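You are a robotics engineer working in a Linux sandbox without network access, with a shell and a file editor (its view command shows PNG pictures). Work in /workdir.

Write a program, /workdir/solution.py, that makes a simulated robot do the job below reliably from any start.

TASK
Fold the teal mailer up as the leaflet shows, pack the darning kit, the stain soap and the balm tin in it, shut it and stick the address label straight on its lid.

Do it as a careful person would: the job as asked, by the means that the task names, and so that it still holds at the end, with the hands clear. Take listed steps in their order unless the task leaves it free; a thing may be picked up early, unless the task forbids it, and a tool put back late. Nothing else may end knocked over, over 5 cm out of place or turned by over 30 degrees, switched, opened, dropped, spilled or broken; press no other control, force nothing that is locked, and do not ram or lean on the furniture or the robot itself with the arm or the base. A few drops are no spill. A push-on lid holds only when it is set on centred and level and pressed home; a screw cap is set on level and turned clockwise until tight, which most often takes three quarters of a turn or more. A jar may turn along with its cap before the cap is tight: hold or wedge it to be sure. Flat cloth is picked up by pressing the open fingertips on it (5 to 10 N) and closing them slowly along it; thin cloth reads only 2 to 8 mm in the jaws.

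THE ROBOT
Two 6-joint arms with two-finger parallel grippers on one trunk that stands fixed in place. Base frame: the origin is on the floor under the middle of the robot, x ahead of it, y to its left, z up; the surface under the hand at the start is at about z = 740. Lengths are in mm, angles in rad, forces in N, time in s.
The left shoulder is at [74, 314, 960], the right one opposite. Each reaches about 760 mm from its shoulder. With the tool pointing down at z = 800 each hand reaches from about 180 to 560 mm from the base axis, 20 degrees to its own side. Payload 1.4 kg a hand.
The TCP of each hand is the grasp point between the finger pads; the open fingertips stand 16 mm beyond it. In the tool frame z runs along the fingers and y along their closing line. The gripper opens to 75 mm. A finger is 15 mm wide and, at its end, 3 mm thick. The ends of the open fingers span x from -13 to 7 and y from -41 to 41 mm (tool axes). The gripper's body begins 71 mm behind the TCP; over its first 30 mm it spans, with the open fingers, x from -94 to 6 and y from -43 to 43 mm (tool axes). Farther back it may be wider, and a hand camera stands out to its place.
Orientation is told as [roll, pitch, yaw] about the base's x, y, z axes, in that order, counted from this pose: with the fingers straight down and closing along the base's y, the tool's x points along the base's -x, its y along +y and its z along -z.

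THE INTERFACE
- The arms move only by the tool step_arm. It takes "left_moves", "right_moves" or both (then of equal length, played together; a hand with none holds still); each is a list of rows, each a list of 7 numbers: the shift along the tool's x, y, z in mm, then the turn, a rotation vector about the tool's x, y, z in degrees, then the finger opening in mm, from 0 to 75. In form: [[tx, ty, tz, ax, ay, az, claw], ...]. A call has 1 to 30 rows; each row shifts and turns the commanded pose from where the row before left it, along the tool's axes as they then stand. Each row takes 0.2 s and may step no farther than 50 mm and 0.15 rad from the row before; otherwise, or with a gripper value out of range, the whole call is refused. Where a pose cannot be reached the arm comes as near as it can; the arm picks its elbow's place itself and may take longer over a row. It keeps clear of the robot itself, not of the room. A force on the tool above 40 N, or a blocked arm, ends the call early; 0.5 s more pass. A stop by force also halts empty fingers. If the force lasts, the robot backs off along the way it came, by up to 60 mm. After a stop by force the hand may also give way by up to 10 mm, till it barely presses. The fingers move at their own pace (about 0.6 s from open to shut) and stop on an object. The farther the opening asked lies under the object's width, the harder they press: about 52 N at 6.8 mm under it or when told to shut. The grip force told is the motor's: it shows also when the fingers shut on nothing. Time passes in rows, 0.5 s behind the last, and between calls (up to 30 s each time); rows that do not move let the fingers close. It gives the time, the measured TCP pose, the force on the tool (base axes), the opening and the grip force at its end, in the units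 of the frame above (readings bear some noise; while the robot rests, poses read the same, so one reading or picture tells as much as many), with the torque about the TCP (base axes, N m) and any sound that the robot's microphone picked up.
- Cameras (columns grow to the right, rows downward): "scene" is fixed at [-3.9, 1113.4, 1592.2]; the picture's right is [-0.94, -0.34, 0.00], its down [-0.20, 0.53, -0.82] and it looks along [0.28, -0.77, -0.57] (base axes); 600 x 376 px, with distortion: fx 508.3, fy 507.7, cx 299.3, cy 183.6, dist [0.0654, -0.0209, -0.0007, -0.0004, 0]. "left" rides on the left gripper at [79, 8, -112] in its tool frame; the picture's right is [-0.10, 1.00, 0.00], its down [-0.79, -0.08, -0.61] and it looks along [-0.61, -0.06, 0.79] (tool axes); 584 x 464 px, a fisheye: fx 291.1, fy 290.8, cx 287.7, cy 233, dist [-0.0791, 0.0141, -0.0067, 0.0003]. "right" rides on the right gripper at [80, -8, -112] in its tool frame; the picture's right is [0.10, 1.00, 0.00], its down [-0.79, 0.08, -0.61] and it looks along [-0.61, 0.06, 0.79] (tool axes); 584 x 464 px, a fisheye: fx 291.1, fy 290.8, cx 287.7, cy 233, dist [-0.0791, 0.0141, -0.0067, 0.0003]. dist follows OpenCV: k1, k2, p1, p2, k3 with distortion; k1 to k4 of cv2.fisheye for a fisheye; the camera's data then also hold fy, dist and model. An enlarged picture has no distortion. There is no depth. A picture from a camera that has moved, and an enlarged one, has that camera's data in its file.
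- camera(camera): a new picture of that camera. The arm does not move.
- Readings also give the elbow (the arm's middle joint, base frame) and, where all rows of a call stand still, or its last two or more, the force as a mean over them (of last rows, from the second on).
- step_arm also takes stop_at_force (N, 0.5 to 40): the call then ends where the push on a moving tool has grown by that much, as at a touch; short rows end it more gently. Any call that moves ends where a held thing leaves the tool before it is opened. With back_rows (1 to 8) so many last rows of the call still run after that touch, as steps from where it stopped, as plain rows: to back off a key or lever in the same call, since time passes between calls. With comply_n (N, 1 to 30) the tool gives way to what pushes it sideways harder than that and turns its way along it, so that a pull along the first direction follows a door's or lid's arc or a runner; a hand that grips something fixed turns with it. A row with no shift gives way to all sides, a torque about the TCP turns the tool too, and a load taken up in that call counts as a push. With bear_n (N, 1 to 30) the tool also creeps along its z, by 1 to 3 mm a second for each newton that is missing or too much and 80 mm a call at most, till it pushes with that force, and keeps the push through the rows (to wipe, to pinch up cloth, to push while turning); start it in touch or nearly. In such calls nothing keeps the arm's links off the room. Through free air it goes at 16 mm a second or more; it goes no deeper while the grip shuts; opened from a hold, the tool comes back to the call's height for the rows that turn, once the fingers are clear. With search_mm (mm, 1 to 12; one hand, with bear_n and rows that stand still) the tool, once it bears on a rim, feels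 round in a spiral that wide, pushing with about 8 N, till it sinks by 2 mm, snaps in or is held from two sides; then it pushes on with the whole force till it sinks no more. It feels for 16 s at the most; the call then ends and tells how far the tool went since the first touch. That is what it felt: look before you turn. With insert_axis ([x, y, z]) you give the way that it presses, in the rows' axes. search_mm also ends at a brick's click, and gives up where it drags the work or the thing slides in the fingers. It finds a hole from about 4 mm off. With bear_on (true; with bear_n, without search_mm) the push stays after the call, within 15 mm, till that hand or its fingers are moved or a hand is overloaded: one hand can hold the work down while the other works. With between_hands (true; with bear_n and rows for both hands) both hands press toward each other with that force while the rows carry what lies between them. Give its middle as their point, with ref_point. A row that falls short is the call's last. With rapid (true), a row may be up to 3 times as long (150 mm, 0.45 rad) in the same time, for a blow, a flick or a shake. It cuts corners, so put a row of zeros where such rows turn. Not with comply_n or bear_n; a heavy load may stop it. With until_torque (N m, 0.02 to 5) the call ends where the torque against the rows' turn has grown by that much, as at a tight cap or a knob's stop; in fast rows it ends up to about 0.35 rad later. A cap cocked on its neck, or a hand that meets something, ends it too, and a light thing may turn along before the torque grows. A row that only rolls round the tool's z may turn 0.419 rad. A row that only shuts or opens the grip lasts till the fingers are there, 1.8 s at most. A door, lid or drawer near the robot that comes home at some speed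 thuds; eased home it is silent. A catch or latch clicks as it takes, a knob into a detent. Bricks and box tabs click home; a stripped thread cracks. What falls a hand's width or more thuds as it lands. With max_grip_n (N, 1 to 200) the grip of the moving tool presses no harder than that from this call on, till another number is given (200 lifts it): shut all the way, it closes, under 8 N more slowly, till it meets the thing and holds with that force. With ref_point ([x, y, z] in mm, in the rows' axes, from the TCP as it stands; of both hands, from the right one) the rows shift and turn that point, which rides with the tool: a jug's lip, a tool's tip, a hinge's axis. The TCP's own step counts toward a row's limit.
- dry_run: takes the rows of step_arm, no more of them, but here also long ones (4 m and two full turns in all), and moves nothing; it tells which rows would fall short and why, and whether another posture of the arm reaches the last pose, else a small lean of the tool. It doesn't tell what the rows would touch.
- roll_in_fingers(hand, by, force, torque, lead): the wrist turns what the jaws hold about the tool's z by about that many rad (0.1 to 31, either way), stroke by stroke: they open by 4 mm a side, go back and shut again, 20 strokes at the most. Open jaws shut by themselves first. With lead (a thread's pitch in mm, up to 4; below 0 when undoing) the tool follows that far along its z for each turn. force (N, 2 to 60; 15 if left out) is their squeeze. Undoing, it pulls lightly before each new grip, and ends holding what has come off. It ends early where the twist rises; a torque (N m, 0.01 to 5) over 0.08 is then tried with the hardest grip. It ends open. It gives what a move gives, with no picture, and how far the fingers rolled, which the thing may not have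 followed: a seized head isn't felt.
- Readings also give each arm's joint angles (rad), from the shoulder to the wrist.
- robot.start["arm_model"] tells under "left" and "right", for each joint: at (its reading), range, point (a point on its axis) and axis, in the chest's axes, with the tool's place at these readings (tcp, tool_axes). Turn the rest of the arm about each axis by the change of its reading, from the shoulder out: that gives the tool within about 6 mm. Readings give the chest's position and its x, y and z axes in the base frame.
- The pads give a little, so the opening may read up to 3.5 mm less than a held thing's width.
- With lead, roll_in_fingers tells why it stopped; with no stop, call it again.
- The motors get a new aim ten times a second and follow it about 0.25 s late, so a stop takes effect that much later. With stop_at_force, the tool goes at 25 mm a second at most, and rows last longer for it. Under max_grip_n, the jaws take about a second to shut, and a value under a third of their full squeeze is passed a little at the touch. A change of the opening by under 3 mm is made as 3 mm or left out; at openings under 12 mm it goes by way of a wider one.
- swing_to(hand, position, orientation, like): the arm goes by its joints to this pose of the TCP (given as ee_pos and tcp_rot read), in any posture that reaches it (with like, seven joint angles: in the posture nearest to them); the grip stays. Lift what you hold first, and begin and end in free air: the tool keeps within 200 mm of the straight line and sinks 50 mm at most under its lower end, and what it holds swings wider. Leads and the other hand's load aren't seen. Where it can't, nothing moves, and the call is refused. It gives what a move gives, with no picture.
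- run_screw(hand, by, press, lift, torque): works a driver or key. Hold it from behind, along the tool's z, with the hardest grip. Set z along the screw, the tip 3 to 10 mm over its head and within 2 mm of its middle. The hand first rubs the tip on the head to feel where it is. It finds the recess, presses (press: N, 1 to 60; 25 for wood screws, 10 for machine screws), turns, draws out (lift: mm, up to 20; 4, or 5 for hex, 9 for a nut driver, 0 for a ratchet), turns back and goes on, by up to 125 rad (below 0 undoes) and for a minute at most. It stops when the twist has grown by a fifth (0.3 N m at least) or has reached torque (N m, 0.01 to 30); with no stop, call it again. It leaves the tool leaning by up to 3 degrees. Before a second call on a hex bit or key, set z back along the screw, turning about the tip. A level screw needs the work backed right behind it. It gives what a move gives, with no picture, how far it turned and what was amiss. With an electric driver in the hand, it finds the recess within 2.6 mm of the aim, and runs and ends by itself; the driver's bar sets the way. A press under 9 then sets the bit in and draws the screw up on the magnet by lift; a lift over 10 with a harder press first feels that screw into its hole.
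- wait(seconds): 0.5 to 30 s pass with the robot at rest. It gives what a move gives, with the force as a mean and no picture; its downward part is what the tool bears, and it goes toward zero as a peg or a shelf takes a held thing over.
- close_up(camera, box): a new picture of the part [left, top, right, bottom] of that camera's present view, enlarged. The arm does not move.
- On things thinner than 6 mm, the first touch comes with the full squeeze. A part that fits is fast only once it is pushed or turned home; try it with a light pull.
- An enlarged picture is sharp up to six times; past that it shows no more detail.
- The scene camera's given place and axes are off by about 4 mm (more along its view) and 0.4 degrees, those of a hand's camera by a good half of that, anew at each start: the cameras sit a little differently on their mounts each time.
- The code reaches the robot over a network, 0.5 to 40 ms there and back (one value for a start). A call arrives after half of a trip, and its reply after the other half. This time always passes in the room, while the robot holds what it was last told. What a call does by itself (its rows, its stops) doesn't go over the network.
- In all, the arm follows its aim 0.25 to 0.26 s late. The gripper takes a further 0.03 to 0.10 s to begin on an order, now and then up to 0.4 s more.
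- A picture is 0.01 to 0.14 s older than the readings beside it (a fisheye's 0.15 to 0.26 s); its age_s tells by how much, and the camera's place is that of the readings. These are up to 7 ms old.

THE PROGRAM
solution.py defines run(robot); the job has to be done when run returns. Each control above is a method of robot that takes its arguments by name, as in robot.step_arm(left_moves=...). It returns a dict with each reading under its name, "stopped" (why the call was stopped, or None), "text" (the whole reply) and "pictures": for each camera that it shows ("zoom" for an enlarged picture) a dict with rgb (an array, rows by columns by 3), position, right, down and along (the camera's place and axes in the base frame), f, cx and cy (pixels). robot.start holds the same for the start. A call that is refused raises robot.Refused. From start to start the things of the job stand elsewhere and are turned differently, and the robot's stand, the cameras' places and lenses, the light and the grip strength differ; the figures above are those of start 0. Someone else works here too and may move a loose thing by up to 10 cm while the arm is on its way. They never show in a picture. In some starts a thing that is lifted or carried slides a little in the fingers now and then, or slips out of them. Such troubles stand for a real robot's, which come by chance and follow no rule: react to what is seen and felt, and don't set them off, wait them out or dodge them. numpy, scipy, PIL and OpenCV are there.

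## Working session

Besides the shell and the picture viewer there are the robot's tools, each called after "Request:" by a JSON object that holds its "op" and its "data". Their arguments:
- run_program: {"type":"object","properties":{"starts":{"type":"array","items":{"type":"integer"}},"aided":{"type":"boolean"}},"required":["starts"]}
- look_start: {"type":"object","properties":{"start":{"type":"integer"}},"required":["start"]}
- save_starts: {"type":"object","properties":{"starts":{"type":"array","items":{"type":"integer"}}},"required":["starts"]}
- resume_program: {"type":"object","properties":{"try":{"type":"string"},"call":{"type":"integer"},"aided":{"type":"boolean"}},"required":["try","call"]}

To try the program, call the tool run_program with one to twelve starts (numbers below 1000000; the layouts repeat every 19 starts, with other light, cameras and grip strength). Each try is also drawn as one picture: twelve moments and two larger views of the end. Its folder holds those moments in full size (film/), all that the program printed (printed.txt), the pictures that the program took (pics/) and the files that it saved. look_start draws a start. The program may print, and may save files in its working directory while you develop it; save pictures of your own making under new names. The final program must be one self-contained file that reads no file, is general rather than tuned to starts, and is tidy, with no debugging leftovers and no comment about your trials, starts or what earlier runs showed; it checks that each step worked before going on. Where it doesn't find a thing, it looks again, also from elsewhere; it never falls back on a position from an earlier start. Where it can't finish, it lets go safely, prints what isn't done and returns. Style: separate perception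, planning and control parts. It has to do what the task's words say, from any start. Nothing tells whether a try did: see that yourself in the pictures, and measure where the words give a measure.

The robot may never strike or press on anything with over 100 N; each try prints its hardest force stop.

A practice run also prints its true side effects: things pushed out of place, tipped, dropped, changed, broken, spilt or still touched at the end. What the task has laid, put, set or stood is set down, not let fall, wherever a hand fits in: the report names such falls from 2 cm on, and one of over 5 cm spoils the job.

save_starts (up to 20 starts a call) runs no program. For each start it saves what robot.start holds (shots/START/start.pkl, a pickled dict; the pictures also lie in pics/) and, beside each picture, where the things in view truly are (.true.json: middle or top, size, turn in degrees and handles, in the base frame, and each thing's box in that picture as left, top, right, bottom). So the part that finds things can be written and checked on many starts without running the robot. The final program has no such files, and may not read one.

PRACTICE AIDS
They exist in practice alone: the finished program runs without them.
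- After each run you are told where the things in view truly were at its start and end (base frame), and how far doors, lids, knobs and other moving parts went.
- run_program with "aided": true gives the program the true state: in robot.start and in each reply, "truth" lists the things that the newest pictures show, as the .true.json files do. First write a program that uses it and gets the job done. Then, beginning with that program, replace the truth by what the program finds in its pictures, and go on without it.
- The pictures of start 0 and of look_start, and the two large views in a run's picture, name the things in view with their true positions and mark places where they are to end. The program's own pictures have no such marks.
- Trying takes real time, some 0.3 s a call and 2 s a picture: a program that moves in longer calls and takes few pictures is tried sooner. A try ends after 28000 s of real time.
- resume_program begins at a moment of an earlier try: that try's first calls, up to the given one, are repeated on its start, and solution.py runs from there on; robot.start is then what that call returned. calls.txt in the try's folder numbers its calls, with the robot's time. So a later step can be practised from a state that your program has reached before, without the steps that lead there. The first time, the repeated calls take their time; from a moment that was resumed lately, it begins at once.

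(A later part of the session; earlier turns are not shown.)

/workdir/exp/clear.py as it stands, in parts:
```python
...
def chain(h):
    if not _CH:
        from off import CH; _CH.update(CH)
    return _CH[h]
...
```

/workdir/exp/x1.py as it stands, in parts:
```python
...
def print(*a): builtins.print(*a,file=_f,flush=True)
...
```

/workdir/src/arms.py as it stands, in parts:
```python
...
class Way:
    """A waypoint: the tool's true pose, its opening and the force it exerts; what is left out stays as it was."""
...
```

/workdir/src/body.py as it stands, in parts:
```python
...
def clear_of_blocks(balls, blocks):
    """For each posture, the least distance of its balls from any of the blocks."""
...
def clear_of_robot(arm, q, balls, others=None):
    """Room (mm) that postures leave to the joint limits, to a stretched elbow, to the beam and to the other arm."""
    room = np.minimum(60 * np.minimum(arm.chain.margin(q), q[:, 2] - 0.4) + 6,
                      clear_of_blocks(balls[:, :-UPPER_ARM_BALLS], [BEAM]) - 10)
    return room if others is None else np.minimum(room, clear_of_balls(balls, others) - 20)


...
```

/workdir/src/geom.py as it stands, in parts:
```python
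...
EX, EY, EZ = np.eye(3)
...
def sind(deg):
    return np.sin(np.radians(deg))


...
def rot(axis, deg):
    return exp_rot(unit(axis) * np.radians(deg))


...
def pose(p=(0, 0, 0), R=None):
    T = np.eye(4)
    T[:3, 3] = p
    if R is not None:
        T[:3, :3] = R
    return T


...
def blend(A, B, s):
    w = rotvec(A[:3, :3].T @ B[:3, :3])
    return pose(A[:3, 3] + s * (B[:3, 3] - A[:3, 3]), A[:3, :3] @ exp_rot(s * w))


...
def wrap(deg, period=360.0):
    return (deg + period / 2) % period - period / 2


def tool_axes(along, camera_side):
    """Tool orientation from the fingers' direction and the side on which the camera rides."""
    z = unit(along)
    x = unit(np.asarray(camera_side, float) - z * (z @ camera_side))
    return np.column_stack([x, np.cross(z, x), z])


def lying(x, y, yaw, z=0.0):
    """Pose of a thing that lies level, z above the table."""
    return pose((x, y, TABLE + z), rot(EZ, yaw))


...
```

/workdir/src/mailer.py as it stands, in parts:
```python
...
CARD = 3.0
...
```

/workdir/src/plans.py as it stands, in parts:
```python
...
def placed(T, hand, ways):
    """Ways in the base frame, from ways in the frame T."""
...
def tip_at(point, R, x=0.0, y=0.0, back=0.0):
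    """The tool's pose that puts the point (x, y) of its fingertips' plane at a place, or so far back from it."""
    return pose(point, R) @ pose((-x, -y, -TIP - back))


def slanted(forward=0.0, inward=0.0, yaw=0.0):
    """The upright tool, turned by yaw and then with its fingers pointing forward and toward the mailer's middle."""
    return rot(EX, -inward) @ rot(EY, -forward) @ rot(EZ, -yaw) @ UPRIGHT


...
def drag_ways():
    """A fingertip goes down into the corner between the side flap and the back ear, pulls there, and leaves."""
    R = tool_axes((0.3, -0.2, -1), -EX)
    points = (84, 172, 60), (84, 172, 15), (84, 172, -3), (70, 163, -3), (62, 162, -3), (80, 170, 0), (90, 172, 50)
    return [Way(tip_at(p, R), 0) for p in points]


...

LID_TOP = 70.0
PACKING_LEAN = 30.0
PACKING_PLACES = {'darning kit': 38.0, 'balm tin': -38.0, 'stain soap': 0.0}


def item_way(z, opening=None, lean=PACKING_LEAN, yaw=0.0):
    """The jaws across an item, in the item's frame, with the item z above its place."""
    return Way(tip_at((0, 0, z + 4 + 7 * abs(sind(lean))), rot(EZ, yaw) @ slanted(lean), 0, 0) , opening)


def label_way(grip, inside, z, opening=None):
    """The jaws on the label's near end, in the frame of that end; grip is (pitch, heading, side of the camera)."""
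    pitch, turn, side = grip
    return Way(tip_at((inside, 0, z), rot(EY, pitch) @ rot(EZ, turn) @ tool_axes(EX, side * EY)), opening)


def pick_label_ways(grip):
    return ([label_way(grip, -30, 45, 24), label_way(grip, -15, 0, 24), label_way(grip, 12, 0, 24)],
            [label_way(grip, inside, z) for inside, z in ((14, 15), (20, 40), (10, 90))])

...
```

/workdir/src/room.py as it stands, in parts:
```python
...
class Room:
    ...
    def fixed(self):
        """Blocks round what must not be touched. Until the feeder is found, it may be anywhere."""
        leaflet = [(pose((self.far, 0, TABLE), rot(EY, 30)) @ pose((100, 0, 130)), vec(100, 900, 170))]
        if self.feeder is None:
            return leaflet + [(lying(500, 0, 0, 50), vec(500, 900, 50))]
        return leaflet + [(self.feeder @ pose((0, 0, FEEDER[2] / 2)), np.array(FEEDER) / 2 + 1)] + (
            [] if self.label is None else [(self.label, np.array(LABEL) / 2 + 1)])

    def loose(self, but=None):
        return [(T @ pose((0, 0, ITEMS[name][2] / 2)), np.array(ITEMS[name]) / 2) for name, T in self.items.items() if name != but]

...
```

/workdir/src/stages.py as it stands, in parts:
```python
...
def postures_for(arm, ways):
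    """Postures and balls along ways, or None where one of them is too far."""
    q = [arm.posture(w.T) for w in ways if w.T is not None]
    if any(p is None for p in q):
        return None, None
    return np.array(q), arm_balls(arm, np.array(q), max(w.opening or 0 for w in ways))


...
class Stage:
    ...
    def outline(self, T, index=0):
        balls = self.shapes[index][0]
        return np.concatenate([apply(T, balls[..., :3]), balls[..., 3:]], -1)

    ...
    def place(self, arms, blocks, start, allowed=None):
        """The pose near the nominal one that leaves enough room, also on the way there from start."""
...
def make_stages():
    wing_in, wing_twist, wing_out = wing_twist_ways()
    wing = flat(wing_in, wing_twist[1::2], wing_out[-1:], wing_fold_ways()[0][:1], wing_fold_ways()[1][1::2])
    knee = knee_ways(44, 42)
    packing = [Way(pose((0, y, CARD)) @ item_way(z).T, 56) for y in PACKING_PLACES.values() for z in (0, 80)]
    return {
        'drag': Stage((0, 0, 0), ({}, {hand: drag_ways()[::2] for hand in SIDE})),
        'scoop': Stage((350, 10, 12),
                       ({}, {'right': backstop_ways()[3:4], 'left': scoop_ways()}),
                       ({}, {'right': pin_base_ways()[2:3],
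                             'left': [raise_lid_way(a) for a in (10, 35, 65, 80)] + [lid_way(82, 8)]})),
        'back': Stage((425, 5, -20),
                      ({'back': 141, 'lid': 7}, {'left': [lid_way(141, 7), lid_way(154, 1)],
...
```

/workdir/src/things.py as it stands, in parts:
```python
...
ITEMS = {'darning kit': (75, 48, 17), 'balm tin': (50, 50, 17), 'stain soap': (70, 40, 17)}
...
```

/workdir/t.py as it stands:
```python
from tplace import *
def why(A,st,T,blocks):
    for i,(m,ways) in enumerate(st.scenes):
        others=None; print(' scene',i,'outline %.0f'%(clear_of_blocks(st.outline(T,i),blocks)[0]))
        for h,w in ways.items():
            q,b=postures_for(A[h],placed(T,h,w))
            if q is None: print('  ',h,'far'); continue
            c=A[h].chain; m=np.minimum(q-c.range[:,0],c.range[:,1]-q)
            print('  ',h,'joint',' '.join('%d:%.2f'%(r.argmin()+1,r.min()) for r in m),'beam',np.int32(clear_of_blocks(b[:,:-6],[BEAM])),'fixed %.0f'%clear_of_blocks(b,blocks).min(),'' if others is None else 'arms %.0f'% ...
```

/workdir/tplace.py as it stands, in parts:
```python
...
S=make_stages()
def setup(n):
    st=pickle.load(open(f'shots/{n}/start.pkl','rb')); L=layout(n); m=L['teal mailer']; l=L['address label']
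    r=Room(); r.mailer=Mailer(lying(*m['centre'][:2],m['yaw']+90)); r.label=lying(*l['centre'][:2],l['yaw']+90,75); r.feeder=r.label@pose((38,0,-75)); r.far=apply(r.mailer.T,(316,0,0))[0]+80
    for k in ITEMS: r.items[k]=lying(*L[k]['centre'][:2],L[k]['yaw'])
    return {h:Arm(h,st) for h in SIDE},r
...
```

View /workdir/v/a.png

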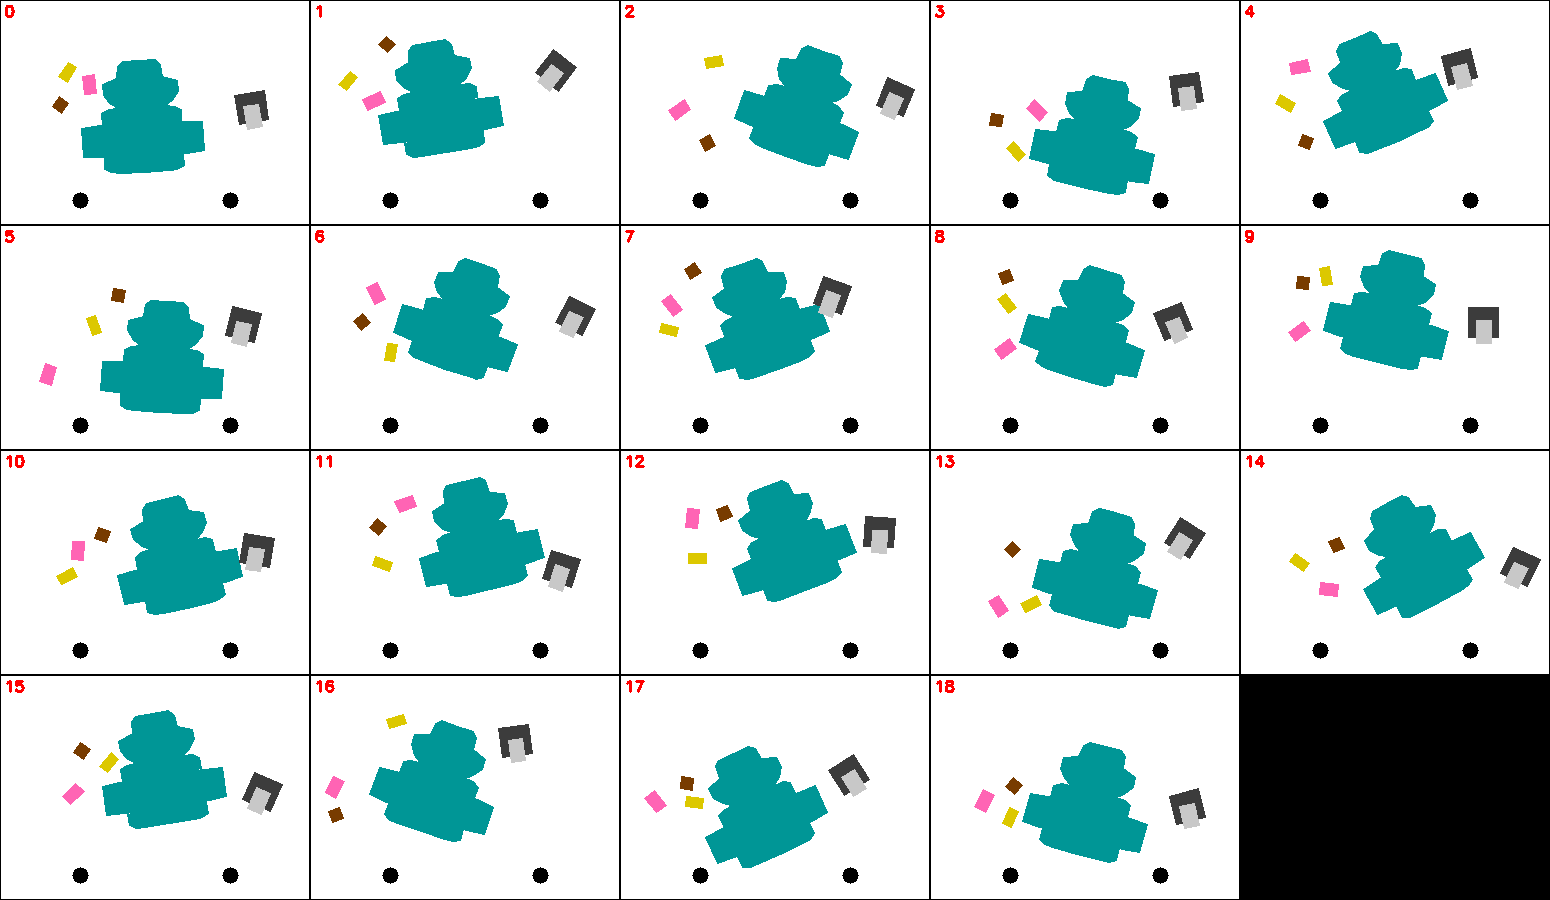

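```bash
cd /workdir && python3 - <<'E'
s=open('src/plans.py').read()
s=s.replace("R = tool_axes((0.3, -0.2, -1), -EX)\n    points","R = tool_axes((0.3, -0.05, -1), (-0.87, 0.5, 0))\n    points")
i=s.index('LID_TOP = 70.0'); j=s.index('def label_way')
s=s[:i]+'''LID_TOP = 70.0
# In the order of packing: where the item is set down, where it is slid to, and the hand's leans that fit in the box.
PACKING = {'balm tin': ((24, -38), (28, -57), (38, 34)),
           'darning kit': ((4, 39), (4, 47), (30, 24, 36)),
           'stain soap': ((-8, -6), (-8, -6), (28, 22, 33))}


def item_way(lean, z, opening=None, yaw=0.0, inward=0.0):
    """The jaws across an item, in the item's frame, with the item z above its place."""
    return Way(tip_at((0, 0, z + 3 + 7 * abs(sind(lean))), rot(EZ, yaw) @ slanted(lean, inward)), opening)


def rake_ways(size, lean):
    """The parted fingertips go down behind an item and draw it nearer; x runs away from the arm."""
    points = (size + 22, 60), (size + 22, 6), (size - 95, 6), (size - 75, 50)
    return [Way(tip_at((x, 0, z), slanted(lean)), 26) for x, z in points]


'''+s[j:]
open('src/plans.py','w').write(s)
s=open('src/stages.py').read()
s=s.replace("packing = [Way(pose((0, y, CARD)) @ item_way(z).T, 56) for y in PACKING_PLACES.values() for z in (0, 80)]","packing = [Way(pose((*spot, CARD)) @ item_way(leans[0], z).T, 56) for spot, _, leans in PACKING.values() for z in (0, 80)]")
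s+='''

def room_for(arms, hand, ways, blocks):
    """The least room (mm) that one hand has along ways, with the other one far off."""
    q, balls = postures_for(arms[hand], ways)
    return -300.0 if q is None else min(clear_of_robot(arms[hand], q, balls).min(), clear_of_blocks(balls, blocks).min() + 2)


def best_grip(arms, name, T, leans, blocks):
    """The lean and yaw of the left hand that suit an item at T best, or None."""
    turns = range(0, 360, 15) if name == 'balm tin' else (0, 180, 14, -14, 166, 194)
    best = 0, None
    for rank, lean in enumerate(leans):
        for yaw in turns:
            ways = placed(T, 'left', [item_way(lean, z, ITEMS[name][1] + 22, yaw) for z in (0, 65)])
            room = room_for(arms, 'left', ways, blocks)
            merit = min(room, 20) + 20 - 2 * rank - (0 if name == 'balm tin' else abs(wrap(yaw, 180)) / 2)
            if room > 0 and merit > best[0]:
                best = merit, (lean, yaw)
    return best[1]
'''
open('src/stages.py','w').write(s)
E
cat > /tmp/a.py <<'E'
import sys; sys.path.insert(0,'/workdir')
from t import *
for n in range(19):
    A,r=setup(n); T=r.mailer.T; B=[]
    for k,st in S.items():
        if k=='drag': continue
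        G=lying(*st.nominal); B.append(st.balls(A,G))
        B+=[st.outline(blend(T,G,s))[0] for s in (.25,.5,.75)]; T=G
    B=np.vstack(B)[None]; s='%2d '%n
    for k,U in r.items.items():
        bl=r.fixed()+r.loose(k); blk=(U@pose((0,0,8.5)),np.array(ITEMS[k])/2)
        s+='| %s r%3.0f c%4.0f %-10s %-10s'%(k[:3],np.hypot(*(U[:2,3]-A['left'].chain.point[0][:2])),clear_of_blocks(B,[blk])[0],best_grip(A,k,U,PACKING[k][2],bl),best_grip(A,k,U,(20,0,35,48,-15),bl))
    print(s)
E
time python3 /tmp/a.py
```

```text
 0 | dar r463 c  -6 (30, 0)    (20, 0)   | bal r387 c  44 (38, 60)   (20, 45)  | sta r513 c  45 (28, 0)    (20, 0)   
 1 | dar r400 c  37 (30, 0)    (20, 0)   | bal r622 c  53 (38, 105)  (35, 120) | sta r505 c 116 (28, 180)  (20, 180) 
 2 | dar r369 c  42 (30, 180)  (20, 180) | bal r230 c  -6 (38, 30)   (20, 15)  | sta r555 c  28 (28, 194)  (35, 194) 
 3 | dar r374 c -12 (30, 180)  (20, 180) | bal r324 c  38 (38, 0)    (20, 0)   | sta r197 c  -3 (22, 194)  (0, 180)  
 4 | dar r537 c  58 (30, 14)   (35, 14)  | bal r238 c  60 (38, 135)  (20, 120) | sta r410 c  69 (28, 180)  (20, 180) 
 5 | dar r239 c 119 (30, 180)  (0, 180)  | bal r540 c  -6 (38, 15)   (20, 30)  | sta r402 c  -6 (28, 0)    (20, 0)   
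 6 | dar r530 c  38 (30, 180)  (20, 180) | bal r427 c  56 (38, 0)    (20, 0)   | sta r290 c  -4 (28, 180)  (20, 180) 
 7 | dar r491 c  71 (30, 180)  (20, 180) | bal r617 c  58 (38, 210)  (35, 225) | sta r400 c  60 (28, 180)  (20, 180) 
 8 | dar r305 c  12 (30, 0)    (20, 0)   | bal r592 c  45 (38, 0)    (35, 0)   | sta r487 c  18 (28, 180)  (20, 180) 
 9 | dar r383 c  41 (30, 0)    (20, 0)   | bal r573 c  63 (38, 225)  (35, 225) | sta r595 c  43 (28, 180)  (35, 180) 
10 | dar r397 c  16 (30, 0)    (20, 0)   | bal r469 c -13 (38, 105)  (20, 90)  | sta r299 c  41 (28, 0)    (20, 0)   
11 | dar r588 c  35 (36, 14)   (35, 14)  | bal r494 c  32 (38, 60)   (20, 45)  | sta r346 c  19 (28, 0)    (20, 0)   
12 | dar r526 c  31 (30, 180)  (20, 180) | bal r555 c   9 (38, 0)    (20, 300) | sta r366 c  12 (28, 0)    (20, 0)   
13 | dar r181 c  69 None       (-15, 180)| bal r402 c   4 (38, 0)    (20, 0)   | sta r202 c  -6 (28, 166)  (0, 180)  
14 | dar r246 c  -6 (30, 0)    (20, 0)   | bal r425 c  -6 (38, 0)    (20, 0)   | sta r359 c  44 (28, 180)  (20, 180) 
15 | dar r325 c  21 (30, 180)  (20, 180) | bal r495 c  14 (38, 0)    (20, 0)   | sta r464 c -14 (28, 0)    (20, 0)   
16 | dar r415 c 139 (30, 180)  (20, 180) | bal r322 c 141 (38, 0)    (20, 0)   | sta r614 c  49 None       None      
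17 | dar r343 c 122 (30, 180)  (20, 180) | bal r370 c  37 (38, 0)    (20, 0)   | sta r292 c  20 (28, 0)    (20, 0)   
18 | dar r313 c  56 (30, 180)  (20, 180) | bal r356 c  -4 (38, 135)  (20, 120) | sta r231 c  10 (22, 166)  (0, 180)  
real	0m5.723s
user	0m5.697s
sys	0m0.106s
```

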